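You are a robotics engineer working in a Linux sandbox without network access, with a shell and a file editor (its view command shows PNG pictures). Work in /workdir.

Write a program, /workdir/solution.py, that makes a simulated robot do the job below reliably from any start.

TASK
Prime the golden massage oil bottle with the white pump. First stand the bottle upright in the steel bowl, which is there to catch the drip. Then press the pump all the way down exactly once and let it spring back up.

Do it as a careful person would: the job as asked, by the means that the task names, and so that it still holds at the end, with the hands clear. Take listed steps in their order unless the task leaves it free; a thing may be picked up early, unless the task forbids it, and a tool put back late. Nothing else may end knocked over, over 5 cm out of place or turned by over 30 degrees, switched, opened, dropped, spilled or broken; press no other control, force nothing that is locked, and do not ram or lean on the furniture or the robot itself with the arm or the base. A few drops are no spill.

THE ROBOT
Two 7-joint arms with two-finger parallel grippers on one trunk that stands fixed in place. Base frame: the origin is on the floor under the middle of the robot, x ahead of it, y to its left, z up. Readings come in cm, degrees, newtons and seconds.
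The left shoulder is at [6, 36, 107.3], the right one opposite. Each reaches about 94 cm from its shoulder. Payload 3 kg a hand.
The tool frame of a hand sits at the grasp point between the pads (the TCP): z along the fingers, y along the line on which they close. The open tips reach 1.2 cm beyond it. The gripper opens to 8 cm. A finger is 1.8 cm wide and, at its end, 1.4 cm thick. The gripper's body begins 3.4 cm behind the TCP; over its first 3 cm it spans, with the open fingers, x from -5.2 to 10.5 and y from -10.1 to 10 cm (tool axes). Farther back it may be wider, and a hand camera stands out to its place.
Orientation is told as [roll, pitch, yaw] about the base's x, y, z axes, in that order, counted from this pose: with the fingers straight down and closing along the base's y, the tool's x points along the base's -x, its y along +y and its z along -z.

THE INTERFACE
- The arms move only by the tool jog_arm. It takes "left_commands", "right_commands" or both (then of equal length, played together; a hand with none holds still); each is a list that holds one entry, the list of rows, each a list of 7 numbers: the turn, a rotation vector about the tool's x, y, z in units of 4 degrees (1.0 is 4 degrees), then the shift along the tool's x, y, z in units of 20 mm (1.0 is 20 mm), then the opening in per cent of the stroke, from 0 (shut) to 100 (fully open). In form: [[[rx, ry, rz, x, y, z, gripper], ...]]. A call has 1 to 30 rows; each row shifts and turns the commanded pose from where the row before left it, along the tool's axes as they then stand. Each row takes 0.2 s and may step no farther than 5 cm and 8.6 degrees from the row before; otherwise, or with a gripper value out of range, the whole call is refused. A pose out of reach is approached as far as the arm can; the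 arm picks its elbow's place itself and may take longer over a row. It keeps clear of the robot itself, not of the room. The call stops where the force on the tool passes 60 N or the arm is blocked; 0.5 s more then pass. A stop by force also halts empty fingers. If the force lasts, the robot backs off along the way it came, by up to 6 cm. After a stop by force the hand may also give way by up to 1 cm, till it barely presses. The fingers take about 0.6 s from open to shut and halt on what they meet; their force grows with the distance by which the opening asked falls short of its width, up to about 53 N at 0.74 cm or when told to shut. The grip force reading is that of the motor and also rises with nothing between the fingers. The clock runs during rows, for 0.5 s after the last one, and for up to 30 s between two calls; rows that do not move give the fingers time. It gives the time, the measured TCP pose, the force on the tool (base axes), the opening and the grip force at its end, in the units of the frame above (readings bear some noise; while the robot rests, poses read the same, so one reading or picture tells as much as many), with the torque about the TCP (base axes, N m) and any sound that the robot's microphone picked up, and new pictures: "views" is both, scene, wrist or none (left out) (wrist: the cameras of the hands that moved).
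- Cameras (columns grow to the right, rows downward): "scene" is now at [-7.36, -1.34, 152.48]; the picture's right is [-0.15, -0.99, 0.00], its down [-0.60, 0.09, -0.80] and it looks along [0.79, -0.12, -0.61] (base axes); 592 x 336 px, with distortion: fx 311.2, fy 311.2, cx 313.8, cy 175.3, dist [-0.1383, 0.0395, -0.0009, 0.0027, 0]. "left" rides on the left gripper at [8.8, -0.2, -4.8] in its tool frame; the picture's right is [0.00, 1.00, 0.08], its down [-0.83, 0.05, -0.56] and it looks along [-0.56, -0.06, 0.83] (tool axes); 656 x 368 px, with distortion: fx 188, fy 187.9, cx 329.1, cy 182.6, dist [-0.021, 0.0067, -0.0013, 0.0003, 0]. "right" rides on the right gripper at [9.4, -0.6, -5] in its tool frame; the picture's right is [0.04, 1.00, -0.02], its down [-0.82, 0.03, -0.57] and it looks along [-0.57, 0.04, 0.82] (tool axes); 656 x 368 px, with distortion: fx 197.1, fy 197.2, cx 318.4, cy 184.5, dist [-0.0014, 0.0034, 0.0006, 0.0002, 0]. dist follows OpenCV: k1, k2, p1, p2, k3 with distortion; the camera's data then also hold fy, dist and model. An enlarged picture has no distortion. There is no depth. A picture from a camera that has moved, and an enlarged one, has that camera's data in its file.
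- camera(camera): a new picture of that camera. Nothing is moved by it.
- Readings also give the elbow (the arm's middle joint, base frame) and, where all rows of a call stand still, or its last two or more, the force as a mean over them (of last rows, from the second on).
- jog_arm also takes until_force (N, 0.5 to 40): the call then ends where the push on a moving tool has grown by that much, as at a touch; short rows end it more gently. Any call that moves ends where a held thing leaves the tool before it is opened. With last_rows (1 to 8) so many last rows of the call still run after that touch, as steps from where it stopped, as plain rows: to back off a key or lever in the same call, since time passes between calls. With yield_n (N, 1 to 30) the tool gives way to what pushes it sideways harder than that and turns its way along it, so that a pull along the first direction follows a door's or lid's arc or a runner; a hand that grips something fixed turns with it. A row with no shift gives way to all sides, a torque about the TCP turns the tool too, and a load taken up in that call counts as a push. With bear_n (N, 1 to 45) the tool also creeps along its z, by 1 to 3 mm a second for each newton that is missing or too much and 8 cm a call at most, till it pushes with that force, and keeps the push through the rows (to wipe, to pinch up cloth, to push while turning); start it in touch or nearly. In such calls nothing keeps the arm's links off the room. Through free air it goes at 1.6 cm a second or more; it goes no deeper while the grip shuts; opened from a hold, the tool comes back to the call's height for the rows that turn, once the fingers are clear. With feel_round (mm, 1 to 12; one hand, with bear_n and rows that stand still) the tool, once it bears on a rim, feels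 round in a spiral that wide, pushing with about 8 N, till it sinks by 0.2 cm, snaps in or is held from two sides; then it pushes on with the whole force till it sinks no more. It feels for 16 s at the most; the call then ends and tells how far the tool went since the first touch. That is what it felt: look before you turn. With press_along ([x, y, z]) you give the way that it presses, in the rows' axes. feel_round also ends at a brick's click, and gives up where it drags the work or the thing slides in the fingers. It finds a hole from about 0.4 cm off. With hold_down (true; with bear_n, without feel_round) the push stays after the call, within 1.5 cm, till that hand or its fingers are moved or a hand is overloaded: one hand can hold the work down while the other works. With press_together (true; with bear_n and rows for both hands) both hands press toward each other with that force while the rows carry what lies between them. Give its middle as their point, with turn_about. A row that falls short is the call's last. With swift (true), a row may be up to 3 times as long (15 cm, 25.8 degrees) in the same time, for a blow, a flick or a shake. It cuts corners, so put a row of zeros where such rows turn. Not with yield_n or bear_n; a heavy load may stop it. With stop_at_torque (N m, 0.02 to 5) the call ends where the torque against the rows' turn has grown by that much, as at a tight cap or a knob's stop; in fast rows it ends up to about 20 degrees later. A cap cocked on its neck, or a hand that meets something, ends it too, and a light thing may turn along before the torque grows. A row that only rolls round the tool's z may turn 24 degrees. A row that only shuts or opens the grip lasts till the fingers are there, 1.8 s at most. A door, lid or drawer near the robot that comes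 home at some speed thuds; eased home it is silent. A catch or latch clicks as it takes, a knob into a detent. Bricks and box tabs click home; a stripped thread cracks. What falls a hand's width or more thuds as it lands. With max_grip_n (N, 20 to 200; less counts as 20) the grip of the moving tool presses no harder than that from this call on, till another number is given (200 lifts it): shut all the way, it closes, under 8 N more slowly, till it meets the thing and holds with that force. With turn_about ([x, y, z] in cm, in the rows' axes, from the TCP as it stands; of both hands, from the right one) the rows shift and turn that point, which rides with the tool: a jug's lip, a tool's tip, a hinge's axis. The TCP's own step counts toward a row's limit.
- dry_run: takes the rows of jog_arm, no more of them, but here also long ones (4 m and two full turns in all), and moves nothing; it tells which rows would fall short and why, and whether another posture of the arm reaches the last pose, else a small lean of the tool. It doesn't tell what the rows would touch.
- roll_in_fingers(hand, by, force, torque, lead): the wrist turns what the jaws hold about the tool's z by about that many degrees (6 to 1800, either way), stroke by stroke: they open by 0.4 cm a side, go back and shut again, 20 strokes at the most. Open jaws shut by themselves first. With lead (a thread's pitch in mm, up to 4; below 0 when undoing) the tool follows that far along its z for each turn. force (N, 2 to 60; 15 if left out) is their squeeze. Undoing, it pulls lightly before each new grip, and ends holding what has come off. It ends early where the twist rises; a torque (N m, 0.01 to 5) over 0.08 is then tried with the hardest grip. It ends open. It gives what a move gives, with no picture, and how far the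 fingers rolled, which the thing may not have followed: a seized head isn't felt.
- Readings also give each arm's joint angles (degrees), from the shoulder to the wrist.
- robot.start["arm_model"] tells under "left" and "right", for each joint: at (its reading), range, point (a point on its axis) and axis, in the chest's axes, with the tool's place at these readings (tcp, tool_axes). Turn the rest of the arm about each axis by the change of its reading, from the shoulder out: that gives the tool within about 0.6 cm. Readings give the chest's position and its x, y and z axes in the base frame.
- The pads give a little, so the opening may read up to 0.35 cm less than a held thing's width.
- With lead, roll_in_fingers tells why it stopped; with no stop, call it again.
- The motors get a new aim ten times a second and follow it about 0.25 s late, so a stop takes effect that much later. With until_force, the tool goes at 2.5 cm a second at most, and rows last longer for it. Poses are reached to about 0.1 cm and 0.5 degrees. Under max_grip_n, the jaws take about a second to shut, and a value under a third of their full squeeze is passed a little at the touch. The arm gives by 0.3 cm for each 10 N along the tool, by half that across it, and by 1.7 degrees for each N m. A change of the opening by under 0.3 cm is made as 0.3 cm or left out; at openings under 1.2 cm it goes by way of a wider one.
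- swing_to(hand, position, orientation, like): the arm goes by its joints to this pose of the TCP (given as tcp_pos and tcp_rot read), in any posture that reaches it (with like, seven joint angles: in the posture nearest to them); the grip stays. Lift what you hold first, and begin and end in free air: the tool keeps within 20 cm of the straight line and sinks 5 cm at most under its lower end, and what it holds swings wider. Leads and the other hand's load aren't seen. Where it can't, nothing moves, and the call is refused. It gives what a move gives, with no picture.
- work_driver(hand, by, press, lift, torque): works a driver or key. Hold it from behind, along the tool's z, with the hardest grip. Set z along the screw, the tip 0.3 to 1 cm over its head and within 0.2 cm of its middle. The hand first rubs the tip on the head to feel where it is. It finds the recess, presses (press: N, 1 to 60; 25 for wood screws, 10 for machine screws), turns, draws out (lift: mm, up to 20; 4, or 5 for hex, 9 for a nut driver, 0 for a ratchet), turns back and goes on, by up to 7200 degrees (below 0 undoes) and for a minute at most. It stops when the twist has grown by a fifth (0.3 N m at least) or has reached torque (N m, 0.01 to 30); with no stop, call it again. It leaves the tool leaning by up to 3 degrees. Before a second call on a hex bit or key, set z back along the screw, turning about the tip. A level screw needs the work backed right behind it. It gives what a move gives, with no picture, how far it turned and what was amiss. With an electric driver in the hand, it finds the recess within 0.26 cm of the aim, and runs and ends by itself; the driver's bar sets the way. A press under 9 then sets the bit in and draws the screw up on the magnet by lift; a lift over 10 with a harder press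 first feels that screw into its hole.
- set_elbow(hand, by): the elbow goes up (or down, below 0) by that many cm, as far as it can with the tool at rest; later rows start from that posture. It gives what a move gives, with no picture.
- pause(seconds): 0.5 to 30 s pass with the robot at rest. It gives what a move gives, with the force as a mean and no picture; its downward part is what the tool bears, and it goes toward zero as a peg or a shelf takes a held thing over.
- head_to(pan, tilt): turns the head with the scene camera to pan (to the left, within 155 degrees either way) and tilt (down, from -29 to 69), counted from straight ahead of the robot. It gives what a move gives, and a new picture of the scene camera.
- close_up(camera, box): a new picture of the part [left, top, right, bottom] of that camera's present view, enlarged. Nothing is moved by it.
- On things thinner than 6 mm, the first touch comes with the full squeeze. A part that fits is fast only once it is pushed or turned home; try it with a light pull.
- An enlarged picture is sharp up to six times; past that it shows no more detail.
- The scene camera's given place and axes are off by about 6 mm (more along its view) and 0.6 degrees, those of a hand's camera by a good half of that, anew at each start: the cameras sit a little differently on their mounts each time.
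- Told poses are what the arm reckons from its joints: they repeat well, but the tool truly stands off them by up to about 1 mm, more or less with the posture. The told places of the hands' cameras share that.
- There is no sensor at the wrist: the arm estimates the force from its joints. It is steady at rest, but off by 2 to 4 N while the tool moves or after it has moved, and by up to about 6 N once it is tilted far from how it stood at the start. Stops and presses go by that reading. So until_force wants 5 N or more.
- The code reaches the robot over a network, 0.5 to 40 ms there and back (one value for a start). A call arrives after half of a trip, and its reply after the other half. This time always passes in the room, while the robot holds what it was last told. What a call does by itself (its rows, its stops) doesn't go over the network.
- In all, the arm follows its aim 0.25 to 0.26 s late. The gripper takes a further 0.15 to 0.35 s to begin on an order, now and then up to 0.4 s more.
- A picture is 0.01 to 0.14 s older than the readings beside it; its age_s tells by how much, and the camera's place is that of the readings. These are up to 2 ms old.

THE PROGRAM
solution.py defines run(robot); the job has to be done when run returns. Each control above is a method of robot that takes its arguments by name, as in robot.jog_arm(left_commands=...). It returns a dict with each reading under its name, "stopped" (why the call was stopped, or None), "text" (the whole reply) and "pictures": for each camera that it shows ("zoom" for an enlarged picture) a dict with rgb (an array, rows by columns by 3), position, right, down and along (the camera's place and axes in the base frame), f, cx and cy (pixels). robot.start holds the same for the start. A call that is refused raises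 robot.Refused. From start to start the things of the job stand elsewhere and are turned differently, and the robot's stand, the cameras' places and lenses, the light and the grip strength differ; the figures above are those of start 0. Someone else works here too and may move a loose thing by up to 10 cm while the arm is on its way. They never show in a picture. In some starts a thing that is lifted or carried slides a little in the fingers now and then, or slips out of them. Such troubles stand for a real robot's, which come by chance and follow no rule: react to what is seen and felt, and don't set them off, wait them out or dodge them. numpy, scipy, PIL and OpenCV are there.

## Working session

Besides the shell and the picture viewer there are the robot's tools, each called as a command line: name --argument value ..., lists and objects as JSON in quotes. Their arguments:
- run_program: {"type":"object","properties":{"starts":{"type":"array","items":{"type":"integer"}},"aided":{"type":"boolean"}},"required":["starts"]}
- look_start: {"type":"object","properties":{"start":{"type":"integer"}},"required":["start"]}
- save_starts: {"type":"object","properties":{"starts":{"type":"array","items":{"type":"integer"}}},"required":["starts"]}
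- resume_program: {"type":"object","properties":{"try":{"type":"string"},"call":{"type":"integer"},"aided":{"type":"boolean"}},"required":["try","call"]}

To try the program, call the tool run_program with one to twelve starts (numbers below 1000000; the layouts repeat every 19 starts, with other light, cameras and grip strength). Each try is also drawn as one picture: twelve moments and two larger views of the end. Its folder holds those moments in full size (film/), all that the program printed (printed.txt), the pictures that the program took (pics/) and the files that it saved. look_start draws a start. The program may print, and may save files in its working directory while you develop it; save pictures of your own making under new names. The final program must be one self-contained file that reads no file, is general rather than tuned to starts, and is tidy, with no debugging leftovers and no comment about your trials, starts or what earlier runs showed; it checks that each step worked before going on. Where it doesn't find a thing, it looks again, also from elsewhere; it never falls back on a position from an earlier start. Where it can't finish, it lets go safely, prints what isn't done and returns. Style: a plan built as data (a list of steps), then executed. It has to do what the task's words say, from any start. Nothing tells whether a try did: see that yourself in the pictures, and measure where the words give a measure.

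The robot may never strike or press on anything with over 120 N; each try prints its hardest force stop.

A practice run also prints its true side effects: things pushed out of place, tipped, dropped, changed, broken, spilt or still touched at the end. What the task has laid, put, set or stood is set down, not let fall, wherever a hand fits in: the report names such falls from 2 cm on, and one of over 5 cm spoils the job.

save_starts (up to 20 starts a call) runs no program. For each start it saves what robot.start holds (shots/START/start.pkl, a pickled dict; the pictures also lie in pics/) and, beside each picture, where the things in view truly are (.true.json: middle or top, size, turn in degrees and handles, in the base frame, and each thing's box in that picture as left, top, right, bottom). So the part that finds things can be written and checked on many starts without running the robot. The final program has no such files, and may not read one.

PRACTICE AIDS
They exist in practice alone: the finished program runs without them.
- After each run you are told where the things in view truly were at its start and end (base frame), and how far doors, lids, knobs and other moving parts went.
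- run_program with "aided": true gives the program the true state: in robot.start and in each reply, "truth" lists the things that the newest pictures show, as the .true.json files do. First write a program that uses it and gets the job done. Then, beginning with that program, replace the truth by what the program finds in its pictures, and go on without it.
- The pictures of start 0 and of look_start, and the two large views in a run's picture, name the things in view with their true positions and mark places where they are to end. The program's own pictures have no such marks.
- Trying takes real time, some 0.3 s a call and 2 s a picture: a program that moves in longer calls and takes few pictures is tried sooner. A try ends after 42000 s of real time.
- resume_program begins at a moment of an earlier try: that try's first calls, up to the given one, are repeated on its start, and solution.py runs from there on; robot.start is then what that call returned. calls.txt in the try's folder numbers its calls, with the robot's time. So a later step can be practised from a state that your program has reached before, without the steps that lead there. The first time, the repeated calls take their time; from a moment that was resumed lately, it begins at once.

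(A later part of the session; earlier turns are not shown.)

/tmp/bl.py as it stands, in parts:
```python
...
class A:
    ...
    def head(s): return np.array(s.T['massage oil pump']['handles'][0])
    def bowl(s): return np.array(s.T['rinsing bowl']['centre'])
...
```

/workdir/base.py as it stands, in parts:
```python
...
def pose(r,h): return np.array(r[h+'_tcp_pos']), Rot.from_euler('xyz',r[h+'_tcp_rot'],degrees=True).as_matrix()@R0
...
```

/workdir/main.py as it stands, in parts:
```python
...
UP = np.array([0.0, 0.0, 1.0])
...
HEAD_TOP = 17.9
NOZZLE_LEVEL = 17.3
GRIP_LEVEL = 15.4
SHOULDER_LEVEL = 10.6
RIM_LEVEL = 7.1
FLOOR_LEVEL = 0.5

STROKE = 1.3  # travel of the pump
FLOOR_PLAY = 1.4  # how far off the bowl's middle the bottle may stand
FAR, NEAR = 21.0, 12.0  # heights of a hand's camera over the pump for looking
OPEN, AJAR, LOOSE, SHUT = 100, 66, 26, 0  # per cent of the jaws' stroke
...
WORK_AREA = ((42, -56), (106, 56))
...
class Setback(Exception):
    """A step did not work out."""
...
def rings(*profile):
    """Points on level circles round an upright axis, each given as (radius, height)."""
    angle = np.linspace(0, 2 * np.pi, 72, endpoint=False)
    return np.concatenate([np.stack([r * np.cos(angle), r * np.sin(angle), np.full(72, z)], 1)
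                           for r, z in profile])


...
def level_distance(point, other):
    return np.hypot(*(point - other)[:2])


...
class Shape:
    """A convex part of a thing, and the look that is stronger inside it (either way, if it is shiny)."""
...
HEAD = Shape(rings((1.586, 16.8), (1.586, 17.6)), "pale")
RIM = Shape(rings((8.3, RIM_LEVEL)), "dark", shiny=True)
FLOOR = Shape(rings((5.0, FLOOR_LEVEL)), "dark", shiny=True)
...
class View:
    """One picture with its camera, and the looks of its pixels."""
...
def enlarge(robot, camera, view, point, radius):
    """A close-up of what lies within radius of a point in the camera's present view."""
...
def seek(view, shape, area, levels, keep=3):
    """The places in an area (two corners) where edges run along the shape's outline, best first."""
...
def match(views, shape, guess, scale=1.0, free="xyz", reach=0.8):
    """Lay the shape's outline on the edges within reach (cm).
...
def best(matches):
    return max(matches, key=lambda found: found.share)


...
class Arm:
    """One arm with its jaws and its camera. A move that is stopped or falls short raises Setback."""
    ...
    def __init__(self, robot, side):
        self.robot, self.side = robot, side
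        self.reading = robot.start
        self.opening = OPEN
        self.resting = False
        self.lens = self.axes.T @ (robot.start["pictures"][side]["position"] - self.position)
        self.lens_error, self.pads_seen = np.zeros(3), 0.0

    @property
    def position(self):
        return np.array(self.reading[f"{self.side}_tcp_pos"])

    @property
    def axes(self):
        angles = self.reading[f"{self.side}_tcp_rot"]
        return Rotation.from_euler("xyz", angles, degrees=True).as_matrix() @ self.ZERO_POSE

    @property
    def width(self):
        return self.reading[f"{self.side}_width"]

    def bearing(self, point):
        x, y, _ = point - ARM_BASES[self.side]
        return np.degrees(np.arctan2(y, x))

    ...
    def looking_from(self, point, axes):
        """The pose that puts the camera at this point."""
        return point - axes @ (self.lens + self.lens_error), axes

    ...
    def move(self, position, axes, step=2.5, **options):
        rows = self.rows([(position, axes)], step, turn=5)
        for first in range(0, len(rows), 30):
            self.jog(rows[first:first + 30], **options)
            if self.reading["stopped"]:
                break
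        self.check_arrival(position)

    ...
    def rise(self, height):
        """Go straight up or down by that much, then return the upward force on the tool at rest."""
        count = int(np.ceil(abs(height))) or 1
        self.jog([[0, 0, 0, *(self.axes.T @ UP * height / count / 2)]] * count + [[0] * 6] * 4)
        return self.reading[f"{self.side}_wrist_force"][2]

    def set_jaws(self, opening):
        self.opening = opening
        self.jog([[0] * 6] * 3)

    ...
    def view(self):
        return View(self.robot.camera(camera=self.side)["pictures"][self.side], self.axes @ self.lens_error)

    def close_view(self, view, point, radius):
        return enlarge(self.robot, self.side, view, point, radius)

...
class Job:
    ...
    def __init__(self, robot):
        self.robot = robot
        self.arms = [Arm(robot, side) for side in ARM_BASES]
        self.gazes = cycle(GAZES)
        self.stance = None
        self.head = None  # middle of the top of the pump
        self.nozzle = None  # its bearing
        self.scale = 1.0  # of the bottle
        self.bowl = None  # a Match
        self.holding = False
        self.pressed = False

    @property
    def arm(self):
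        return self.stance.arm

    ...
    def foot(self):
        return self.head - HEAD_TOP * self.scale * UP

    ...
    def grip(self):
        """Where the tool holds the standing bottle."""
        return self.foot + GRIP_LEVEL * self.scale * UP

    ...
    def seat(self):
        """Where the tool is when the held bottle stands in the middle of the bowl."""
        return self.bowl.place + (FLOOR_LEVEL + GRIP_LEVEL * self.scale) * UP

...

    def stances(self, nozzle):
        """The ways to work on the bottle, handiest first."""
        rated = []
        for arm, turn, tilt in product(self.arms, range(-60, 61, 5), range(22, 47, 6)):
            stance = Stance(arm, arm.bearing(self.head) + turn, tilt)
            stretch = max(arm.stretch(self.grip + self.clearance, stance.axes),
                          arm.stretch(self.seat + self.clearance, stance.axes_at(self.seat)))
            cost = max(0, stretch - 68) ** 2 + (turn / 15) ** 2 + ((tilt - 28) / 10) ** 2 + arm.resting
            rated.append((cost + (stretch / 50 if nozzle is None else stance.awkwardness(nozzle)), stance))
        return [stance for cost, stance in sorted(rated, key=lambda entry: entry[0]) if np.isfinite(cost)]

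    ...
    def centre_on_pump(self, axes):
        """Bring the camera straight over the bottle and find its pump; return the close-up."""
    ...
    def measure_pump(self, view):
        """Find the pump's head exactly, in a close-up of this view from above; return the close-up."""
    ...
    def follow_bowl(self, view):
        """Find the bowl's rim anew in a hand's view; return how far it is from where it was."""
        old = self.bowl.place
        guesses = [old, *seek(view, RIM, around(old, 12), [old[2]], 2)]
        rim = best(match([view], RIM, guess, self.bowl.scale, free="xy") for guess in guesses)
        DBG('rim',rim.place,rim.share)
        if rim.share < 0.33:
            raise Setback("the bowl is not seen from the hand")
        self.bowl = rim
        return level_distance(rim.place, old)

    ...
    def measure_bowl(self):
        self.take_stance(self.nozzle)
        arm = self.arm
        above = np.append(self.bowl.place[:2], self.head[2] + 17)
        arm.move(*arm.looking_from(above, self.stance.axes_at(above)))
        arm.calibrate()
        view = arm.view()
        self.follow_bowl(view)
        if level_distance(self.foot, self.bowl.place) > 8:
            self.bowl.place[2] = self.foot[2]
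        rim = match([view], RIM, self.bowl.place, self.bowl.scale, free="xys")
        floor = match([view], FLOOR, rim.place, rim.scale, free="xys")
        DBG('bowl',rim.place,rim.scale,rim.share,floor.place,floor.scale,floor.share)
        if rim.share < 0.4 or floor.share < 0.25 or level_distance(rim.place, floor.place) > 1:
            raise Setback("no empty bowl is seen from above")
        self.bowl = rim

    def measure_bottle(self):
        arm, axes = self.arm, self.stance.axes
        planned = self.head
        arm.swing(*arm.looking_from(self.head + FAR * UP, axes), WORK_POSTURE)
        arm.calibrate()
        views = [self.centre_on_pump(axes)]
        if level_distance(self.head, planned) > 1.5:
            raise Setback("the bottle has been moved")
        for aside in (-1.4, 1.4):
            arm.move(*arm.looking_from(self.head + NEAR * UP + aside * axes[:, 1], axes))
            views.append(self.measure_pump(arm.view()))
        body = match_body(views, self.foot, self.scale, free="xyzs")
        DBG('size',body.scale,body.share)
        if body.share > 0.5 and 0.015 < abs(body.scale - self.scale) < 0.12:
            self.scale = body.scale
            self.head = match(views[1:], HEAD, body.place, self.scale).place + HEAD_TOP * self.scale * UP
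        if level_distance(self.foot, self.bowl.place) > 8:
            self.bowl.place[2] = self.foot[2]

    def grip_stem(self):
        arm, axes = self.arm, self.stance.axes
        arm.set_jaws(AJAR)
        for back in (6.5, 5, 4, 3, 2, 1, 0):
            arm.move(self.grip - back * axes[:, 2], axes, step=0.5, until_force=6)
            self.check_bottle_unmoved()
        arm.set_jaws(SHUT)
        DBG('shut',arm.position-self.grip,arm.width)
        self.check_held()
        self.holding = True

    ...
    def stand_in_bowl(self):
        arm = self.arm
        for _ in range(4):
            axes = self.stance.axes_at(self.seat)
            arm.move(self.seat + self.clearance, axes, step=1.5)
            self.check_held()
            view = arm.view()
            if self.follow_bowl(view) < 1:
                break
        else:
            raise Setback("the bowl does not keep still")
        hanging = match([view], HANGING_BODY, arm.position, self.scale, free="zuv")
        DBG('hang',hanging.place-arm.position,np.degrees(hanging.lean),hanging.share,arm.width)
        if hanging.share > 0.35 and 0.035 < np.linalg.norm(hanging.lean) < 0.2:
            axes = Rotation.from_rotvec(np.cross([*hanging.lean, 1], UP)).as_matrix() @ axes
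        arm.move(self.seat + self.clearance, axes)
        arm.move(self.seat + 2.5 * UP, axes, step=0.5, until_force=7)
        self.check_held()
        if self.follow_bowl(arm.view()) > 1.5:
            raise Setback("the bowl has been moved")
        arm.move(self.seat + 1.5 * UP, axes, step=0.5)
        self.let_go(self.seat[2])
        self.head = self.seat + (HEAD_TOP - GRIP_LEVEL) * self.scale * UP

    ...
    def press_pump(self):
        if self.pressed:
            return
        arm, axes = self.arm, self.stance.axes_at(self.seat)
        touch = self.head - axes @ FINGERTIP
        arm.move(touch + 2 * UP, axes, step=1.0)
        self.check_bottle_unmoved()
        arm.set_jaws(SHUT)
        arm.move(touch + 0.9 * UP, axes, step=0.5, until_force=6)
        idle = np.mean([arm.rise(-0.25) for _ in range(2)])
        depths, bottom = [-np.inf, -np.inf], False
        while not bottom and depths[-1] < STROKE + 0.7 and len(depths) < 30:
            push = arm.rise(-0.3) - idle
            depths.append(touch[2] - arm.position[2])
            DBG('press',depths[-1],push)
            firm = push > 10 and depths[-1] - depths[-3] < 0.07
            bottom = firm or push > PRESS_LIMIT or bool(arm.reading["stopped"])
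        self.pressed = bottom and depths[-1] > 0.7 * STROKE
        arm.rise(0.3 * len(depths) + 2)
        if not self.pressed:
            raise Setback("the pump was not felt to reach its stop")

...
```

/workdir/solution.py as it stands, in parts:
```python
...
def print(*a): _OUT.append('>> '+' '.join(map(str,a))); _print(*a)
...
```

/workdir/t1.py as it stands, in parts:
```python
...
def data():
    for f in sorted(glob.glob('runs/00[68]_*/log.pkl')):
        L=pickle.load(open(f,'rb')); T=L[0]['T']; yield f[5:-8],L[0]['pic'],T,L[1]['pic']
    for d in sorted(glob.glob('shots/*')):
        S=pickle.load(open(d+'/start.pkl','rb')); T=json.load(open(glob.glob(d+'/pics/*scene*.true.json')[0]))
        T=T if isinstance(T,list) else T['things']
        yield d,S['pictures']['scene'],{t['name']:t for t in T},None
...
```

```bash
cd /workdir && head -125 runs/010_start12/out.txt | cut -c1-150; echo; grep -v truth runs/010_start20/out.txt | tail -62 | cut -c1-120
```

```text
## 0 find the bottle and the bowl
  truth@3 ([70.6, 5.1, 98.8], 0, 8.0, [70.6, 5.1, 109.9], 0.0, [75.4, -9.4, 95.5])
bottle [71.45 5.40 91.34] 1.000 0.72
bowl [76.26 -9.15 91.34] 1.011 0.89
## 5 see which way the nozzle points
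stance right 32.31 28 None [-21.40 24.70 65.80 89.60 -30.80 53.40 -163.00]
pads right [-0.68 -0.03 0.28] 0.81
centre [70.50 5.09 92.19] 0.942
pump [70.55 5.01 109.82] 0.917
## 11 measure the bowl from above
stance right 27.43 28 10.00 [-19.70 22.60 64.40 89.00 -31.10 55.10 -157.10]
rim [75.30 -9.46 91.34] 0.958
bowl [75.31 -9.47 91.92] 0.992 0.933 [75.47 -9.44 91.92] 1.005 0.967
## 15 measure the bottle from above
centre [70.53 5.04 92.20] 0.942
pump [70.54 5.00 109.86] 0.917
pump [70.46 5.16 109.94] 0.925
pump [70.48 5.07 109.74] 0.917
size 1.042 0.74
## 25 grip the stem of the pump
unmoved [-2.78 -1.43 3.11] [-0.08 -0.04 0.00] 0.82
  truth@30 ([74.0, 5.7, 98.8], 0, 8.0, [74.0, 5.7, 109.9], 0.0, [75.4, -9.4, 95.5])
unmoved [-2.01 -1.03 1.76] [0.13 -0.02 0.00] 0.66
  truth@32 ([78.1, 6.5, 98.8], 0, 7.0, [78.1, 6.5, 109.9], 0.0, [75.4, -9.4, 95.5])
unmoved [-1.73 -0.82 0.936] [0.01 -0.75 0.00] 0.13
>> Could not grip the stem of the pump: the bottle has been moved.
## 32 free the hand
## 34 see which way the nozzle points
stance right 32.52 28 None [-22.60 23.60 66.80 90.00 -29.20 53.70 -163.80]
centre [78.27 6.47 90.77] 0.79
centre [77.98 6.57 91.01] 0.950
pump [78.05 6.45 108.96] 0.925
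## 40 measure the bowl from above
stance right 25.50 34 10.00 [-3.90 34.90 51.40 72.80 -40.00 52.70 -155.80]
rim [75.09 -9.81 90.70] 0.48
bowl [75.23 -9.45 90.30] 1.036 0.967 [75.43 -9.47 90.30] 1.051 1.000
## 44 measure the bottle from above
centre [78.01 6.50 90.48] 0.942
pump [78.06 6.43 108.99] 0.925
pump [78.07 6.45 109.41] 0.917
pump [77.99 6.62 109.30] 0.917
size 0.985 0.81
## 54 grip the stem of the pump
unmoved [-3.28 -1.50 2.96] [-0.00 -0.08 0.00] 0.942
unmoved [-2.58 -1.16 1.68] [0.02 -0.03 0.00] 0.942
unmoved [-2.01 -0.99 0.78] [0.02 0.04 0.00] 0.74
unmoved [-1.48 -0.76 0.04] [0.04 -0.01 0.00] 0.69
unmoved [-0.98 -0.40 -0.70] [0.08 0.01 0.00] 0.66
unmoved [-0.55 -0.29 -1.67] [0.16 0.06 0.00] 0.67
unmoved [0.02 0.02 -2.44] [0.16 0.08 0.00] 0.54
shut [0.07 0.03 -0.06] 1.10
## 70 lift the bottle
## 72 stand the bottle in the bowl
  truth@74 ([75.4, -9.3, 108.9], 1, 3.0, [75.3, -9.4, 120.0], 0.0, [75.4, -9.4, 95.5])
rim [74.81 -9.69 92.41] 0.39
hang [0.00 0.00 0.10] [-1.71 -1.40] 0.54 1.090
  truth@77 ([74.8, -9.8, 101.9], 1, 3.0, [74.9, -9.6, 113.0], 0.0, [75.4, -9.4, 95.5])
rim [74.73 -9.52 92.41] 0.31
>> Could not stand the bottle in the bowl: the bowl is not seen from the hand.
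## 77 free the hand
down 0.77 -0.35
down 0.69 -0.75
down 0.54 -1.25
down 0.35 -0.45
down 0.25 -1.95
down 0.08 -0.85
down -0.06 1.25
down -0.08 4.15
loose -0.17 4.05
## 96 find the bottle and the bowl
  truth@98 ([78.4, 6.7, 98.8], 0, 8.0, [78.4, 6.7, 109.9], 0.0, [75.4, -9.4, 95.5])
bottle [79.21 7.03 91.33] 1.000 0.55
bowl [76.15 -9.25 91.33] 1.013 0.83
## 100 see which way the nozzle points
stance left -21.59 34 None [-28.80 25.60 60.60 90.90 -32.90 44.10 -161.80]
pads left [0.10 -0.07 -0.07] 0.85
centre [78.42 6.68 92.68] 0.950
pump [78.33 6.69 110.21] 0.925
## 106 measure the bowl from above
stance left -12.06 34 10.00 [-23.70 22.00 56.60 90.30 -35.80 47.30 -148.90]
rim [75.30 -9.45 91.33] 0.908
bowl [75.33 -9.44 92.59] 0.975 0.908 [75.54 -9.47 92.59] 0.986 1.000
## 110 measure the bottle from above
centre [78.45 6.70 92.70] 0.958
pump [78.34 6.66 110.28] 0.925
pump [78.28 6.68 110.03] 0.925
pump [78.24 6.61 110.13] 0.917
size 1.024 0.87
## 120 grip the stem of the pump
unmoved [-3.62 0.83 2.87] [0.07 0.06 0.00] 0.950
unmoved [-2.76 0.55 1.57] [0.04 0.07 0.00] 0.86
unmoved [-2.15 0.40 0.78] [0.06 0.14 0.00] 0.74
unmoved [-1.65 0.39 -0.06] [0.03 0.04 0.00] 0.69
unmoved [-1.11 0.17 -1.00] [0.06 0.09 0.00] 0.69
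unmoved [-0.51 0.25 -1.73] [0.03 0.06 0.00] 0.68
unmoved [-0.05 -0.08 -2.52] [-0.01 0.06 0.00] 0.51
shut [-0.05 -0.06 0.05] 2.74
>> Could not grip the stem of the pump: the pump's stem is not between the pads.
## 136 free the hand
## 139 see which way the nozzle points
stance left -22.10 34 None [-30.20 23.90 62.10 92.30 -31.80 44.20 -162.20]
  truth@142 ([78.3, 6.6, 98.8], 0, 9.0, [78.3, 6.6, 109.9], 0.0, [75.4, -9.4, 95.5])
centre [78.39 6.53 90.82] 0.950
pump [78.30 6.55 109.45] 0.917
## 143 measure the bowl from above
stance left -12.16 34 10.00 [-23.90 22.20 56.50 91.10 -36.20 46.50 -148.60]
rim [74.96 -9.50 91.32] 0.40
bowl [75.30 -9.54 91.12] 1.016 0.85 [75.51 -9.53 91.12] 1.027 1.000
## 147 measure the bottle from above
centre [78.38 6.54 90.78] 0.950
pump [78.27 6.52 109.46] 0.917
pump [78.26 6.52 109.57] 0.925
pump [78.25 6.54 109.59] 0.925
size 1.026 0.950
## 157 grip the stem of the pump
unmoved [-3.55 0.68 2.80] [0.01 0.01 0.00] 0.942
unmoved [-2.71 0.61 1.54] [0.07 -0.03 0.00] 0.84
unmoved [-2.13 0.50 0.83] [0.02 0.05 0.00] 0.72
unmoved [-1.70 0.40 -0.12] [0.03 0.06 0.00] 0.70
unmoved [-1.04 0.19 -0.91] [0.05 0.05 0.00] 0.68
unmoved [-0.62 0.13 -1.71] [-0.07 -0.03 0.00] 0.64
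unmoved [0.02 0.01 -2.58] [-0.02 0.09 0.00] 0.47
shut [0.01 0.00 -0.02] 2.74
>> Could not grip the stem of the pump: the pump's stem is not between the pads.
## 173 free the hand

## 0 find the bottle and the bowl
bottle [77.26 2.72 90.22] 1.000 0.57
bowl [63.41 -11.27 90.22] 1.008 0.86
## 5 see which way the nozzle points
stance left -25.03 28 None [-24.80 26.10 61.70 88.40 -31.20 52.20 -163.00]
pads left [-0.57 0.10 0.57] 0.83
centre [76.30 2.15 90.55] 0.975
pump [76.28 2.12 108.32] 0.925
## 11 measure the bowl from above
stance right 18.48 22 195.00 [3.50 24.70 36.30 75.10 -22.60 64.20 -157.70]
pads right [0.25 -0.09 -0.84] 0.917
rim [62.58 -11.74 90.22] 0.958
bowl [62.58 -11.74 90.42] 1.004 0.958 [62.80 -11.72 90.42] 1.003 1.000
## 18 measure the bottle from above
centre [76.30 2.06 90.90] 0.983
pump [76.31 2.10 108.31] 0.925
pump [76.35 2.11 108.35] 0.925
pump [76.32 2.07 108.36] 0.925
size 1.019 0.67
## 28 grip the stem of the pump
unmoved [-2.34 -0.72 3.47] [-0.07 0.02 0.00] 0.79
unmoved [-1.80 -0.63 2.07] [-0.09 0.00 0.00] 0.72
unmoved [-1.38 -0.48 1.23] [-0.01 0.11 0.00] 0.63
unmoved [-1.02 -0.33 0.14] [-0.09 -0.05 0.00] 0.59
unmoved [-0.75 -0.18 -0.56] [-0.08 -0.01 0.00] 0.57
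unmoved [-0.37 -0.23 -1.67] [-0.04 -0.01 0.00] 0.56
unmoved [0.09 0.04 -2.57] [-0.10 0.01 0.00] 0.52
shut [0.01 0.05 0.09] 0.910
## 44 lift the bottle
## 46 stand the bottle in the bowl
rim [62.70 -11.78 89.93] 0.70
hang [0.00 0.00 0.10] [-1.37 -1.08] 0.53 0.910
rim [62.73 -11.59 89.93] 0.46
down 0.58 0.00
down 0.41 0.10
down 0.32 -0.30
down 0.17 -0.20
down 0.05 1.70
down 0.05 8.00
loose 0.06 12.30
## 65 check that the bottle stands upright in the bowl
centre [63.17 -11.50 90.72] 0.975
pump [63.09 -11.48 108.48] 0.925
rim [62.85 -11.58 89.93] 0.48
pump [63.04 -11.49 108.64] 0.925
standing [0.19 0.08 0.47] [0.07 0.01 0.00] 0.57
## 71 press the pump all the way down once
unmoved [0.39 0.13 3.39] [0.08 0.12 0.00] 0.50
press -0.21 2.35
press -0.02 4.45
press 0.13 6.85
press 0.31 9.95
press 0.49 12.25
press 0.65 14.35
press 0.83 16.85
press 0.975 19.65
press 1.015 24.15
press 1.025 28.75
## 88 check that the pump has sprung back
pump [63.08 -11.41 108.63] 0.925
## 92 take the hand away
>> Done: the bottle stands in the bowl, and its pump was pressed once and is up again.
```

```bash
cd /workdir && grep -E '^(shut|stance.* 10|size|pads)' runs/010_start12/out.txt; sed -n 133,140p runs/010_start12/calls.txt | cut -c1-250; cp solution.py /tmp/sol.py; cat main.py > solution.py; cat >> solution.py <<'E'
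def DBG(*a): print(*a)
def run(robot):
    a=Arm(robot,'left'); a.opening=0; print(robot.start['text'][:600])
    v=a.view(); a.close_view(v,a.position,4)
    a.set_jaws(0); print(a.width,a.reading['left_gripper_force'])
    b=Arm(robot,'right'); v=b.view(); b.close_view(v,a.position,6)
    v=View(robot.camera(camera='scene')['pictures']['scene']); enlarge(robot,'scene',v,a.position,6)
E
```

```text
pads right [-0.68 -0.03 0.28] 0.81
stance right 27.43 28 10.00 [-19.70 22.60 64.40 89.00 -31.10 55.10 -157.10]
size 1.042 0.74
stance right 25.50 34 10.00 [-3.90 34.90 51.40 72.80 -40.00 52.70 -155.80]
size 0.985 0.81
shut [0.07 0.03 -0.06] 1.10
pads left [0.10 -0.07 -0.07] 0.85
stance left -12.06 34 10.00 [-23.70 22.00 56.60 90.30 -35.80 47.30 -148.90]
size 1.024 0.87
shut [-0.05 -0.06 0.05] 2.74
stance left -12.16 34 10.00 [-23.90 22.20 56.50 91.10 -36.20 46.50 -148.60]
size 1.026 0.950
shut [0.01 0.00 -0.02] 2.74
stance left -12.18 34 10.00 [-23.00 21.50 55.20 91.50 -35.50 45.80 -148.70]
size 1.022 0.947
shut [0.01 0.01 0.01] 2.74
stance left -12.15 34 10.00 [-24.10 22.10 56.70 91.40 -36.00 46.20 -148.70]
size 0.971 0.88
shut [0.05 -0.02 -0.00] 2.93
stance left -12.15 34 10.00 [-23.10 21.70 56.10 89.90 -35.40 47.70 -149.30]
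stance left -12.12 34 10.00 [-23.80 22.00 56.80 90.00 -35.80 47.60 -148.80]
size 1.027 0.944
shut [0.05 -0.03 -0.10] 2.74
133 139.4 s camera
134 140.5 s jog_arm
135 140.5 s camera
136 142.3 s jog_arm
137 143.8 s jog_arm
138 147.7 s jog_arm
139 149.2 s jog_arm
140 150.5 s swing_to
```

resume_program --try "010_start12" --call 136

```text
start 12: the program crashed; ended at 141 s after 0 calls; force stops 0; side effects: oil is still touched; oil pump is still touched; picture: runs/011_start12/film.png
truly, at the start (base frame, cm): massage oil bottle middle [70.6, 5.1, 98.8], turned 98.0 degrees; rinsing bowl middle [75.4, -9.4, 95.5], turned -89.0 degrees; massage oil pump middle [71.2, 5.2, 108.9], slid to -0.0 (shut 0.0, open 1.3); massage stone middle [69.4, -31.1, 93.3], turned 89.0 degrees; massage stone middle [68.9, -39.2, 93.5], turned 90.0 degrees
truly, at the end (base frame, cm): massage oil bottle middle [78.3, 6.6, 98.8], turned 99.0 degrees; rinsing bowl middle [75.4, -9.4, 95.5], turned -89.0 degrees; massage oil pump middle [78.9, 6.7, 108.9], slid to 0.01 (shut 0.0, open 1.3); measuring jug middle [77.8, 23.6, 99.2], turned -21.0 degrees; oil bowl middle [92.8, 17.2, 93.8], turned 120.0 degrees; paraffin bath power switch middle [88.6, -10.5, 96.2], turned to -7.0 degrees (shut -7.0, open 7.0); paraffin bath lid middle [101.7, -6.3, 105.6], turned to -0.0 degrees (shut 0.0, open 92.0); paraffin bath middle [100.3, -6.2, 98.5], turned -94.0 degrees; massage stone middle [68.0, -46.7, 93.4], turned 99.0 degrees; massage stone middle [68.9, -39.2, 93.5], turned 90.0 degrees; stone tray middle [68.3, -42.9, 92.7], turned 84.0 degrees; massage stone middle [67.1, -54.6, 93.5], turned 82.0 degrees; massage stone middle [69.4, -31.1, 93.3], turned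 89.0 degrees; stone heater dial middle [80.3, -44.5, 96.0], turned to 0.0 degrees (shut 0.0, open 140.0)
truly, parts that move: massage oil pump slides from 0 (shut) to 13 (open) mm: -0 at the start, -0 to 0.1 on the way, 0.1 at the end; stone heater dial turns from 0 (shut) to 140 (open) degrees: 0 at the start, 0 to 0 on the way, 0 at the end; paraffin bath power switch turns from -7 (shut) to 7 (open) degrees: -7 at the start, -7 to -7 on the way, -7 at the end; paraffin bath lid turns from 0 (shut) to 92 (open) degrees: -0 at the start, -0 to -0 on the way, -0 at the end
Traceback (most recent call last):
  File "solution.py", line 791, in run
    a=Arm(robot,'left'); a.opening=0; print(robot.start['text'][:600])
  File "solution.py", line 303, in __init__
    self.lens = self.axes.T @ (robot.start["pictures"][side]["position"] - self.position)
                               ~~~~~~~~~~~~~~~~~~~~~~~^^^^^^
KeyError: 'left'
```

```bash
cd /workdir && sed -i 's|(robot.start\["pictures"\]\[side\]\["position"\] - self.position)|(robot.camera(camera=side)["pictures"][side]["position"] - self.position)|' main.py solution.py; wc -l main.py
```

```text
788 main.py
```

resume_program --try "010_start12" --call 136

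```text
start 12: the program ran to its end; ended at 142 s after 9 calls; force stops 0; side effects: oil is still touched; oil pump is still touched; picture: runs/012_start12/film.png
truly, at the start (base frame, cm): massage oil bottle middle [70.6, 5.1, 98.8], turned 98.0 degrees; rinsing bowl middle [75.4, -9.4, 95.5], turned -89.0 degrees; massage oil pump middle [71.2, 5.2, 108.9], slid to -0.0 (shut 0.0, open 1.3); massage stone middle [69.4, -31.1, 93.3], turned 89.0 degrees; massage stone middle [68.9, -39.2, 93.5], turned 90.0 degrees
truly, at the end (base frame, cm): massage oil bottle middle [78.3, 6.6, 98.8], turned 99.0 degrees; rinsing bowl middle [75.4, -9.4, 95.5], turned -89.0 degrees; massage oil pump middle [78.9, 6.7, 108.9], slid to 0.0 (shut 0.0, open 1.3); measuring jug middle [77.8, 23.6, 99.2], turned -21.0 degrees; oil bowl middle [92.8, 17.2, 93.8], turned 120.0 degrees; paraffin bath power switch middle [88.6, -10.5, 96.2], turned to -7.0 degrees (shut -7.0, open 7.0); paraffin bath lid middle [101.7, -6.3, 105.6], turned to -0.0 degrees (shut 0.0, open 92.0); paraffin bath middle [100.3, -6.2, 98.5], turned -94.0 degrees; massage stone middle [68.0, -46.7, 93.4], turned 99.0 degrees; massage stone middle [68.9, -39.2, 93.5], turned 90.0 degrees; stone tray middle [68.3, -42.9, 92.7], turned 84.0 degrees; massage stone middle [67.1, -54.6, 93.5], turned 82.0 degrees; massage stone middle [69.4, -31.1, 93.3], turned 89.0 degrees; stone heater dial middle [80.3, -44.5, 96.0], turned to 0.0 degrees (shut 0.0, open 140.0)
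truly, parts that move: massage oil pump slides from 0 (shut) to 13 (open) mm: -0 at the start, -0 to 0.1 on the way, 0 at the end; paraffin bath power switch turns from -7 (shut) to 7 (open) degrees: -7 at the start, -7 to -7 on the way, -7 at the end; paraffin bath lid turns from 0 (shut) to 92 (open) degrees: -0 at the start, -0 to -0 on the way, -0 at the end; stone heater dial turns from 0 (shut) to 140 (open) degrees: 0 at the start, 0 to 0 on the way, 0 at the end
time_s: 141.0
left_tcp_pos: [78.25, 6.57, 107.21]
left_tcp_rot: [0.1, 33.8, 167.8]
left_wrist_force: [-1.1, -1.3, 0.5]
left_mean force: [-1.27, -1.82, 0.05]
left_wrist_torque: [0.19, 0.17, 0.18]
left_width: 0.92
left_gripper_force: 30.0
left_joint angles: [-12.4, 35.5, 43.5, 89.2, -48.6, 36.6, -140.9]
left_elbow: [29.9, 35.4, 129.59]
right_tcp_pos: [49.96, -42.01, 125.05]
right_tcp_rot: [-0.2, 45.0, -160.1]
right_wrist_force: [1.1, 1.6, 0.4]
right_mean force: [1.14, 1.52, 0.4]
right_wrist_torque: [-0.21, 0.32, -0.19]
right_width: 7.97
right_gripper_force: 0.1
right_joint angles: [-131.6, 64.2,
0.92 29.8
```

```bash
cd /workdir && cat > t5.py <<'E'
import glob,pickle
import main; from main import *; main.DBG=lambda *a:None
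from base import pose
from t1 import data,foot
SR=replace(RIM,shiny=False)
bad=0
for n,pic,T,z in data():
    if 'rinsing bowl' not in T: continue
    v=View(pic); w=foot(T['rinsing bowl']); P=seek(v,SR,WORK_AREA,[w[2]+.7]); k=[level_distance(p,w)<4 for p in P]
    if not k[0]: print(n,k)
off=pickle.load(open('off.pkl','rb')); A={}
for (f,cam),o in off.items():
    if '008' not in f: continue
    for l in pickle.load(open(f,'rb')):
        if l['cam']!=cam or l['tag'] not in('bowl','over','low','placed'): continue
        p,R=pose(l['r'],cam); v=View(l['pic'],R@o); w=foot(l['T']['rinsing bowl'])
        for nm,sh,fr in(('s xy',SR,'xy'),('s xys',SR,'xys'),('u xys',RIM,'xys'),('floor',FLOOR,'xys')):
            if nm=='floor' and l['tag']!='bowl': continue
            m=match([v],sh,w+[.3,-.3,0],free=fr); A.setdefault((l['tag'],nm),[]).append([level_distance(m.place,w),m.scale,m.share])
for k,a in A.items(): print(k,'min',np.min(a,0).round(2),'med',np.median(a,0).round(3),'max',np.max(a,0).round(2))
E
python t5.py; python - <<'E'
import glob,json,collections
S=collections.defaultdict(set)
for f in glob.glob('/workdir/shots/*/pics/*.true.json'):
    T=json.load(open(f)); T=T if isinstance(T,list) else T['things']
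    for t in T:
        if 'size' in t: S[t['name']].add(tuple(t['size']))
for k,v in S.items(): print(k,len(v),sorted(v)[0],sorted(v)[-1])
E
```

```text
('bowl', 's xy') min [0.06 1.   0.59] med [0.148 1.    0.742] max [0.39 1.   0.95]
('bowl', 's xys') min [0.06 0.99 0.69] med [0.174 0.992 0.904] max [0.35 1.   0.98]
('bowl', 'u xys') min [0.11 0.99 0.82] med [0.209 0.998 0.912] max [0.41 1.01 0.98]
('bowl', 'floor') min [0.04 1.   0.98] med [0.213 1.002 1.   ] max [0.33 1.01 1.  ]
('over', 's xy') min [0.01 1.   0.47] med [0.151 1.    0.642] max [0.34 1.   0.68]
('over', 's xys') min [0.05 0.99 0.46] med [0.191 1.002 0.65 ] max [0.35 1.01 0.68]
('over', 'u xys') min [0.05 0.99 0.47] med [0.183 1.003 0.675] max [0.36 1.01 0.71]
('low', 's xy') min [0.07 1.   0.52] med [0.128 1.    0.658] max [0.27 1.   0.71]
('low', 's xys') min [0.08 1.   0.59] med [0.132 1.001 0.658] max [0.21 1.01 0.72]
('low', 'u xys') min [0.08 1.   0.57] med [0.123 1.002 0.7  ] max [0.21 1.01 0.82]
('placed', 's xy') min [0.04 1.   0.69] med [0.203 1.    0.742] max [0.32 1.   0.9 ]
('placed', 's xys') min [0.04 0.99 0.72] med [0.195 0.998 0.767] max [0.3  1.   0.91]
('placed', 'u xys') min [0.09 0.99 0.62] med [0.203 1.    0.85 ] max [0.3  1.01 0.98]
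massage oil bottle 1 (8.0, 7.8, 13.7) (8.0, 7.8, 13.7)
rinsing bowl 1 (17.0, 16.2, 7.1) (17.0, 16.2, 7.1)
measuring jug 1 (17.3, 12.0, 14.5) (17.3, 12.0, 14.5)
massage stone 22 (5.4, 4.9, 2.1) (7.5, 5.6, 2.1)
stone tray 1 (34.0, 11.0, 1.4) (34.0, 11.0, 1.4)
oil bowl 1 (8.0, 7.6, 3.6) (8.0, 7.6, 3.6)
```

```bash
cd /workdir && python - <<'E'
s=open('main.py').read()
def rep(a,b):
    global s
    assert s.count(a)==1,(s.count(a),a); s=s.replace(a,b)
rep('RIM = Shape(rings((8.3, RIM_LEVEL)), "dark", shiny=True)','RIM = Shape(rings((8.3, RIM_LEVEL)), "dark")')
rep('GRIP_LEVEL = 15.4','GRIP_LEVEL = 15.38')
rep('''STROKE = 1.3''','''GRIP_SHIFTS = [0.0, -0.3, 0.3, -0.55, 0.55]  # tried in turn while the jaws meet head or collar
STROKE = 1.3''')
rep('''        rim = best(match([view], RIM, guess, self.bowl.scale, free="xy") for guess in guesses)
        DBG('rim',rim.place,rim.share)
        if rim.share < 0.33:''','''        rim = best(match([view], RIM, guess, self.bowl.scale, free="xys") for guess in guesses)
        DBG('rim',rim.place,rim.scale,rim.share)
        if rim.share < 0.3 or abs(rim.scale - self.bowl.scale) > 0.15:''')
rep('''        self.follow_bowl(view)
        if level_distance(self.foot, self.bowl.place) > 8:
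            self.bowl.place[2] = self.foot[2]
        rim = match([view], RIM, self.bowl.place, self.bowl.scale, free="xys")
        floor = match([view], FLOOR, rim.place, rim.scale, free="xys")
        DBG('bowl',rim.place,rim.scale,rim.share,floor.place,floor.scale,floor.share)
        if rim.share < 0.4 or floor.share < 0.25 or level_distance(rim.place, floor.place) > 1:
            raise Setback("no empty bowl is seen from above")
        self.bowl = rim
''','''        self.level_bowl()
        self.follow_bowl(view)
        floor = match([view], FLOOR, self.bowl.place, self.bowl.scale, free="xys")
        DBG('floor',floor.place,floor.scale,floor.share)
        if not self.in_bowl and (floor.share < 0.3 or level_distance(floor.place, self.bowl.place) > 1):
            raise Setback("no level, empty bowl is seen from above")
''')
i=s.index('        views = [self.centre_on_pump(axes)]'); j=s.index('    def grip_stem')
s=s[:i]+'''        self.centre_on_pump(axes)
        if level_distance(self.head, planned) > 1.5:
            raise Setback("the bottle has been moved")
        far_tool, far_head = arm.position[2], self.head[2]
        arm.move(*arm.looking_from(self.head + NEAR * UP, axes))
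        view = arm.view()
        self.measure_pump(view)
        # Both looks give the same height only if the pump is as large as assumed.
        descent = far_tool - arm.position[2]
        growth = descent / (descent + self.head[2] - far_head)
        DBG('size',growth)
        if abs(growth - 1) > 0.03:
            self.scale *= growth
            self.head = view.position + growth * (self.head - view.position)
        self.level_bowl()

'''+s[j:]
rep('''        arm.set_jaws(SHUT)
        DBG('shut',arm.position-self.grip,arm.width)
''','''        arm.move(self.grip, axes)
        arm.set_jaws(SHUT)
        DBG('shut',arm.position,arm.position-self.grip,arm.width)
        if 1.5 <= arm.width < 3.6:
            self.grip_shift = next(self.grip_shifts)
''')
rep('''        self.bowl = None  # a Match
''','''        self.bowl = None  # a Match
        self.grip_shifts = cycle(GRIP_SHIFTS)
        self.grip_shift = next(self.grip_shifts)
''')
rep("return self.foot + GRIP_LEVEL * self.scale * UP","return self.foot + (GRIP_LEVEL * self.scale + self.grip_shift) * UP")
rep("return self.bowl.place + (FLOOR_LEVEL + GRIP_LEVEL * self.scale) * UP","return self.bowl.place + FLOOR_LEVEL * UP + self.grip - self.foot")
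rep("self.head = self.seat + (HEAD_TOP - GRIP_LEVEL) * self.scale * UP","self.head = self.head + self.seat - self.grip")
rep('''    def stances(self, nozzle):''','''    @property
    def in_bowl(self):
        return level_distance(self.head, self.bowl.place) < 8

    def level_bowl(self):
        """The bottle gives the height of the counter, and with it that of the bowl."""
        self.bowl.place[2] = self.foot[2] - FLOOR_LEVEL * self.in_bowl

    def stances(self, nozzle):''')
rep('FAR, NEAR = 21.0, 12.0','FAR, NEAR = 23.0, 12.0')
rep('''        if self.pressed:
            return
''','''        if self.pressed:
            raise Setback("it may be primed already, and must not be pressed twice")
''')
rep('touch + 0.9 * UP','touch + 1.15 * UP')
rep('''        self.pressed = bottom and depths[-1] > 0.7 * STROKE
        arm.rise(0.3 * len(depths) + 2)
        if not self.pressed:
            raise Setback("the pump was not felt to reach its stop")''','''        self.pressed = bottom
        arm.rise(0.3 * len(depths) + 2)
        if not bottom or depths[-1] < STROKE / 2:
            raise Setback("the pump was not felt to go down to its stop")''')
open('main.py','w').write(s)
E
cat main.py devlog.py > solution.py; python -c "import solution"
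```

```text
(no output)
```

run_program --starts '[12,17,6,11,3,15]' --aided true

```text
start 12: the program ran to its end; ended at 123 s after 99 calls; force stops 0; side effects: none; picture: runs/013_start12/film.png
truly, at the start (base frame, cm): massage oil bottle middle [70.6, 5.1, 98.8], turned 98.0 degrees; rinsing bowl middle [75.4, -9.4, 95.5], turned -89.0 degrees; massage oil pump middle [71.2, 5.2, 108.9], slid to -0.0 (shut 0.0, open 1.3); massage stone middle [69.4, -31.1, 93.3], turned 89.0 degrees; massage stone middle [68.9, -39.2, 93.5], turned 90.0 degrees
truly, at the end (base frame, cm): massage oil bottle middle [75.4, -9.3, 99.3], turned 92.0 degrees; rinsing bowl middle [75.4, -9.4, 95.5], turned -89.0 degrees; massage oil pump middle [76.0, -9.3, 109.4], slid to -0.0 (shut 0.0, open 1.3); massage stone middle [68.0, -46.7, 93.4], turned 99.0 degrees; massage stone middle [68.9, -39.2, 93.5], turned 90.0 degrees; stone tray middle [68.3, -42.9, 92.7], turned 84.0 degrees; massage stone middle [67.1, -54.6, 93.5], turned 82.0 degrees; massage stone middle [69.4, -31.1, 93.3], turned 89.0 degrees; measuring jug middle [77.8, 23.6, 99.2], turned -21.0 degrees; stone heater dial middle [80.3, -44.5, 96.0], turned to 0.0 degrees (shut 0.0, open 140.0)
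truly, parts that move: massage oil pump slides from 0 (shut) to 13 (open) mm: -0 at the start, -0 to 13 on the way, -0 at the end; stone heater dial turns from 0 (shut) to 140 (open) degrees: 0 at the start, 0 to 0 on the way, 0 at the end; paraffin bath power switch turns from -7 (shut) to 7 (open) degrees: -7 at the start, -7 to -7 on the way, -7 at the end; paraffin bath lid turns from 0 (shut) to 92 (open) degrees: -0 at the start, -0 to -0 on the way, -0 at the end
Done: the bottle stands in the bowl, and its pump was pressed once and is up again.

start 17: the program ran to its end; ended at 123 s after 96 calls; force stops 0; side effects: none; picture: runs/013_start17/film.png
truly, at the start (base frame, cm): massage oil bottle middle [62.0, 4.7, 97.0], turned 179.0 degrees; rinsing bowl middle [70.9, -11.2, 93.7], turned -180.0 degrees; massage oil pump middle [62.0, 5.3, 107.0], slid to -0.0 (shut 0.0, open 1.3)
truly, at the end (base frame, cm): massage oil bottle middle [70.9, -11.2, 97.5], turned 148.0 degrees; rinsing bowl middle [70.9, -11.3, 93.7], turned -180.0 degrees; massage oil pump middle [71.2, -10.6, 107.5], slid to -0.0 (shut 0.0, open 1.3); massage stone middle [65.8, -45.9, 91.5], turned 99.0 degrees; massage stone middle [66.5, -38.3, 91.5], turned 92.0 degrees; stone tray middle [66.2, -42.1, 90.8], turned 84.0 degrees; massage stone middle [65.0, -53.8, 91.7], turned 82.0 degrees; measuring jug middle [71.3, 24.6, 97.4], turned -119.0 degrees; massage stone middle [67.2, -30.3, 91.5], turned 89.0 degrees; stone heater dial middle [78.9, -43.2, 94.1], turned to 0.0 degrees (shut 0.0, open 140.0)
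truly, parts that move: massage oil pump slides from 0 (shut) to 13 (open) mm: -0 at the start, -0 to 13 on the way, -0 at the end; stone heater dial turns from 0 (shut) to 140 (open) degrees: 0 at the start, 0 to 0 on the way, 0 at the end; paraffin bath power switch turns from -7 (shut) to 7 (open) degrees: -7 at the start, -7 to -7 on the way, -7 at the end; paraffin bath lid turns from 0 (shut) to 92 (open) degrees: -0 at the start, -0 to -0 on the way, -0 at the end
Done: the bottle stands in the bowl, and its pump was pressed once and is up again.

start 6: the program ran to its end; ended at 118 s after 93 calls; force stops 0; side effects: none; picture: runs/013_start6/film.png
truly, at the start (base frame, cm): massage oil bottle middle [80.8, 14.3, 97.0], turned -104.0 degrees; rinsing bowl middle [73.3, -3.6, 93.7], turned -7.0 degrees; massage oil pump middle [80.1, 14.5, 107.1], slid to -0.0 (shut 0.0, open 1.3); measuring jug middle [69.9, 27.5, 97.4], turned -71.0 degrees; massage stone middle [75.2, -22.1, 91.4], turned 102.0 degrees
truly, at the end (base frame, cm): massage oil bottle middle [73.2, -3.5, 97.5], turned -118.0 degrees; rinsing bowl middle [73.3, -3.6, 93.7], turned -7.0 degrees; massage oil pump middle [72.7, -3.2, 107.6], slid to -0.0 (shut 0.0, open 1.3); measuring jug middle [69.9, 27.5, 97.4], turned -71.0 degrees; massage stone middle [77.3, -37.6, 91.6], turned 112.0 degrees; massage stone middle [78.3, -45.6, 91.6], turned 95.0 degrees; massage stone middle [76.3, -30.1, 91.6], turned 105.0 degrees; stone tray middle [76.8, -33.9, 90.9], turned 97.0 degrees
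truly, parts that move: massage oil pump slides from 0 (shut) to 13 (open) mm: -0 at the start, -0 to 13 on the way, -0 at the end; paraffin bath lid turns from 0 (shut) to 92 (open) degrees: -0 at the start, -0 to -0 on the way, -0 at the end; paraffin bath power switch turns from -7 (shut) to 7 (open) degrees: -7 at the start, -7 to -7 on the way, -7 at the end; stone heater dial turns from 0 (shut) to 140 (open) degrees: 0 at the start, 0 to 0 on the way, 0 at the end
Done: the bottle stands in the bowl, and its pump was pressed once and is up again.

start 11: the program ran to its end; ended at 135 s after 103 calls; force stops 0; side effects: none; picture: runs/013_start11/film.png
truly, at the start (base frame, cm): massage oil bottle middle [68.1, 0.7, 97.8], turned -1.0 degrees; rinsing bowl middle [70.5, -14.8, 94.5], turned -3.0 degrees; massage oil pump middle [68.1, 0.1, 107.9], slid to -0.0 (shut 0.0, open 1.3); measuring jug middle [73.1, 16.8, 98.2], turned -127.0 degrees; massage stone middle [72.2, -35.3, 92.3], turned 92.0 degrees
truly, at the end (base frame, cm): massage oil bottle middle [70.2, -15.3, 98.3], turned 5.0 degrees; rinsing bowl middle [70.5, -14.9, 94.5], turned -3.0 degrees; massage oil pump middle [70.3, -15.9, 108.4], slid to -0.0 (shut 0.0, open 1.3); massage stone middle [71.8, -43.4, 92.4], turned 95.0 degrees; massage stone middle [71.5, -51.0, 92.4], turned 102.0 degrees; massage stone middle [72.2, -35.3, 92.3], turned 92.0 degrees; stone tray middle [71.7, -47.2, 91.7], turned 87.0 degrees; stone heater dial middle [79.2, -46.3, 95.0], turned to 0.0 degrees (shut 0.0, open 140.0); massage stone middle [71.0, -59.0, 92.5], turned 84.0 degrees; measuring jug middle [73.1, 16.8, 98.2], turned -127.0 degrees
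truly, parts that move: massage oil pump slides from 0 (shut) to 13 (open) mm: -0 at the start, -0 to 13 on the way, -0 at the end; stone heater dial turns from 0 (shut) to 140 (open) degrees: 0 at the start, 0 to 0 on the way, 0 at the end; paraffin bath power switch turns from -7 (shut) to 7 (open) degrees: -7 at the start, -7 to -7 on the way, -7 at the end; paraffin bath lid turns from 0 (shut) to 92 (open) degrees: -0 at the start, -0 to -0 on the way, -0 at the end
Done: the bottle stands in the bowl, and its pump was pressed once and is up again.

start 3: the program ran to its end; ended at 137 s after 104 calls; force stops 0; side effects: none; picture: runs/013_start3/film.png
truly, at the start (base frame, cm): massage oil bottle middle [81.5, 3.1, 97.0], turned 56.0 degrees; rinsing bowl middle [79.3, -11.9, 93.7], turned 108.0 degrees; massage oil pump middle [82.1, 2.7, 107.0], slid to -0.0 (shut 0.0, open 1.3); measuring jug middle [74.6, 17.3, 97.4], turned -31.0 degrees
truly, at the end (base frame, cm): massage oil bottle middle [79.3, -11.9, 97.5], turned 51.0 degrees; rinsing bowl middle [79.3, -11.9, 93.7], turned 108.0 degrees; massage oil pump middle [79.8, -12.3, 107.5], slid to -0.0 (shut 0.0, open 1.3); massage stone middle [74.2, -40.7, 91.6], turned 102.0 degrees; massage stone middle [74.9, -48.2, 91.5], turned 109.0 degrees; massage stone middle [73.6, -32.6, 91.4], turned 99.0 degrees; stone tray middle [74.6, -44.5, 90.8], turned 94.0 degrees; measuring jug middle [74.6, 17.3, 97.4], turned -31.0 degrees; massage stone middle [75.4, -56.3, 91.5], turned 92.0 degrees
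truly, parts that move: massage oil pump slides from 0 (shut) to 13 (open) mm: -0 at the start, -0 to 13 on the way, -0 at the end; paraffin bath lid turns from 0 (shut) to 92 (open) degrees: -0 at the start, -0 to -0 on the way, -0 at the end; paraffin bath power switch turns from -7 (shut) to 7 (open) degrees: -7 at the start, -7 to -7 on the way, -7 at the end; stone heater dial turns from 0 (shut) to 140 (open) degrees: 0 at the start, 0 to 0 on the way, 0 at the end
Done: the bottle stands in the bowl, and its pump was pressed once and is up again.

start 15: the program ran to its end; ended at 136 s after 104 calls; force stops 0; side effects: none; picture: runs/013_start15/film.png
truly, at the start (base frame, cm): massage oil bottle middle [67.5, -1.3, 98.6], turned -4.0 degrees; rinsing bowl middle [76.8, -15.2, 95.2], turned 66.0 degrees; massage oil pump middle [67.5, -1.9, 108.6], slid to -0.0 (shut 0.0, open 1.3)
truly, at the end (base frame, cm): massage oil bottle middle [76.7, -15.2, 99.1], turned 7.0 degrees; rinsing bowl middle [76.8, -15.2, 95.2], turned 66.0 degrees; massage oil pump middle [76.8, -15.9, 109.1], slid to -0.0 (shut 0.0, open 1.3); massage stone middle [64.0, -41.8, 93.2], turned 89.0 degrees; massage stone middle [63.0, -49.3, 93.2], turned 98.0 degrees; stone tray middle [63.4, -45.5, 92.4], turned 83.0 degrees; massage stone middle [64.7, -33.7, 93.0], turned 88.0 degrees; massage stone middle [62.0, -57.3, 93.1], turned 81.0 degrees; stone heater dial middle [77.7, -47.8, 95.7], turned to 0.0 degrees (shut 0.0, open 140.0)
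truly, parts that move: massage oil pump slides from 0 (shut) to 13 (open) mm: -0 at the start, -0 to 13 on the way, -0 at the end; stone heater dial turns from 0 (shut) to 140 (open) degrees: 0 at the start, 0 to 0 on the way, 0 at the end; paraffin bath power switch turns from -7 (shut) to 7 (open) degrees: -7 at the start, -7 to -7 on the way, -7 at the end; paraffin bath lid turns from 0 (shut) to 92 (open) degrees: -0 at the start, -0 to -0 on the way, -0 at the end
Done: the bottle stands in the bowl, and its pump was pressed once and is up again.
```

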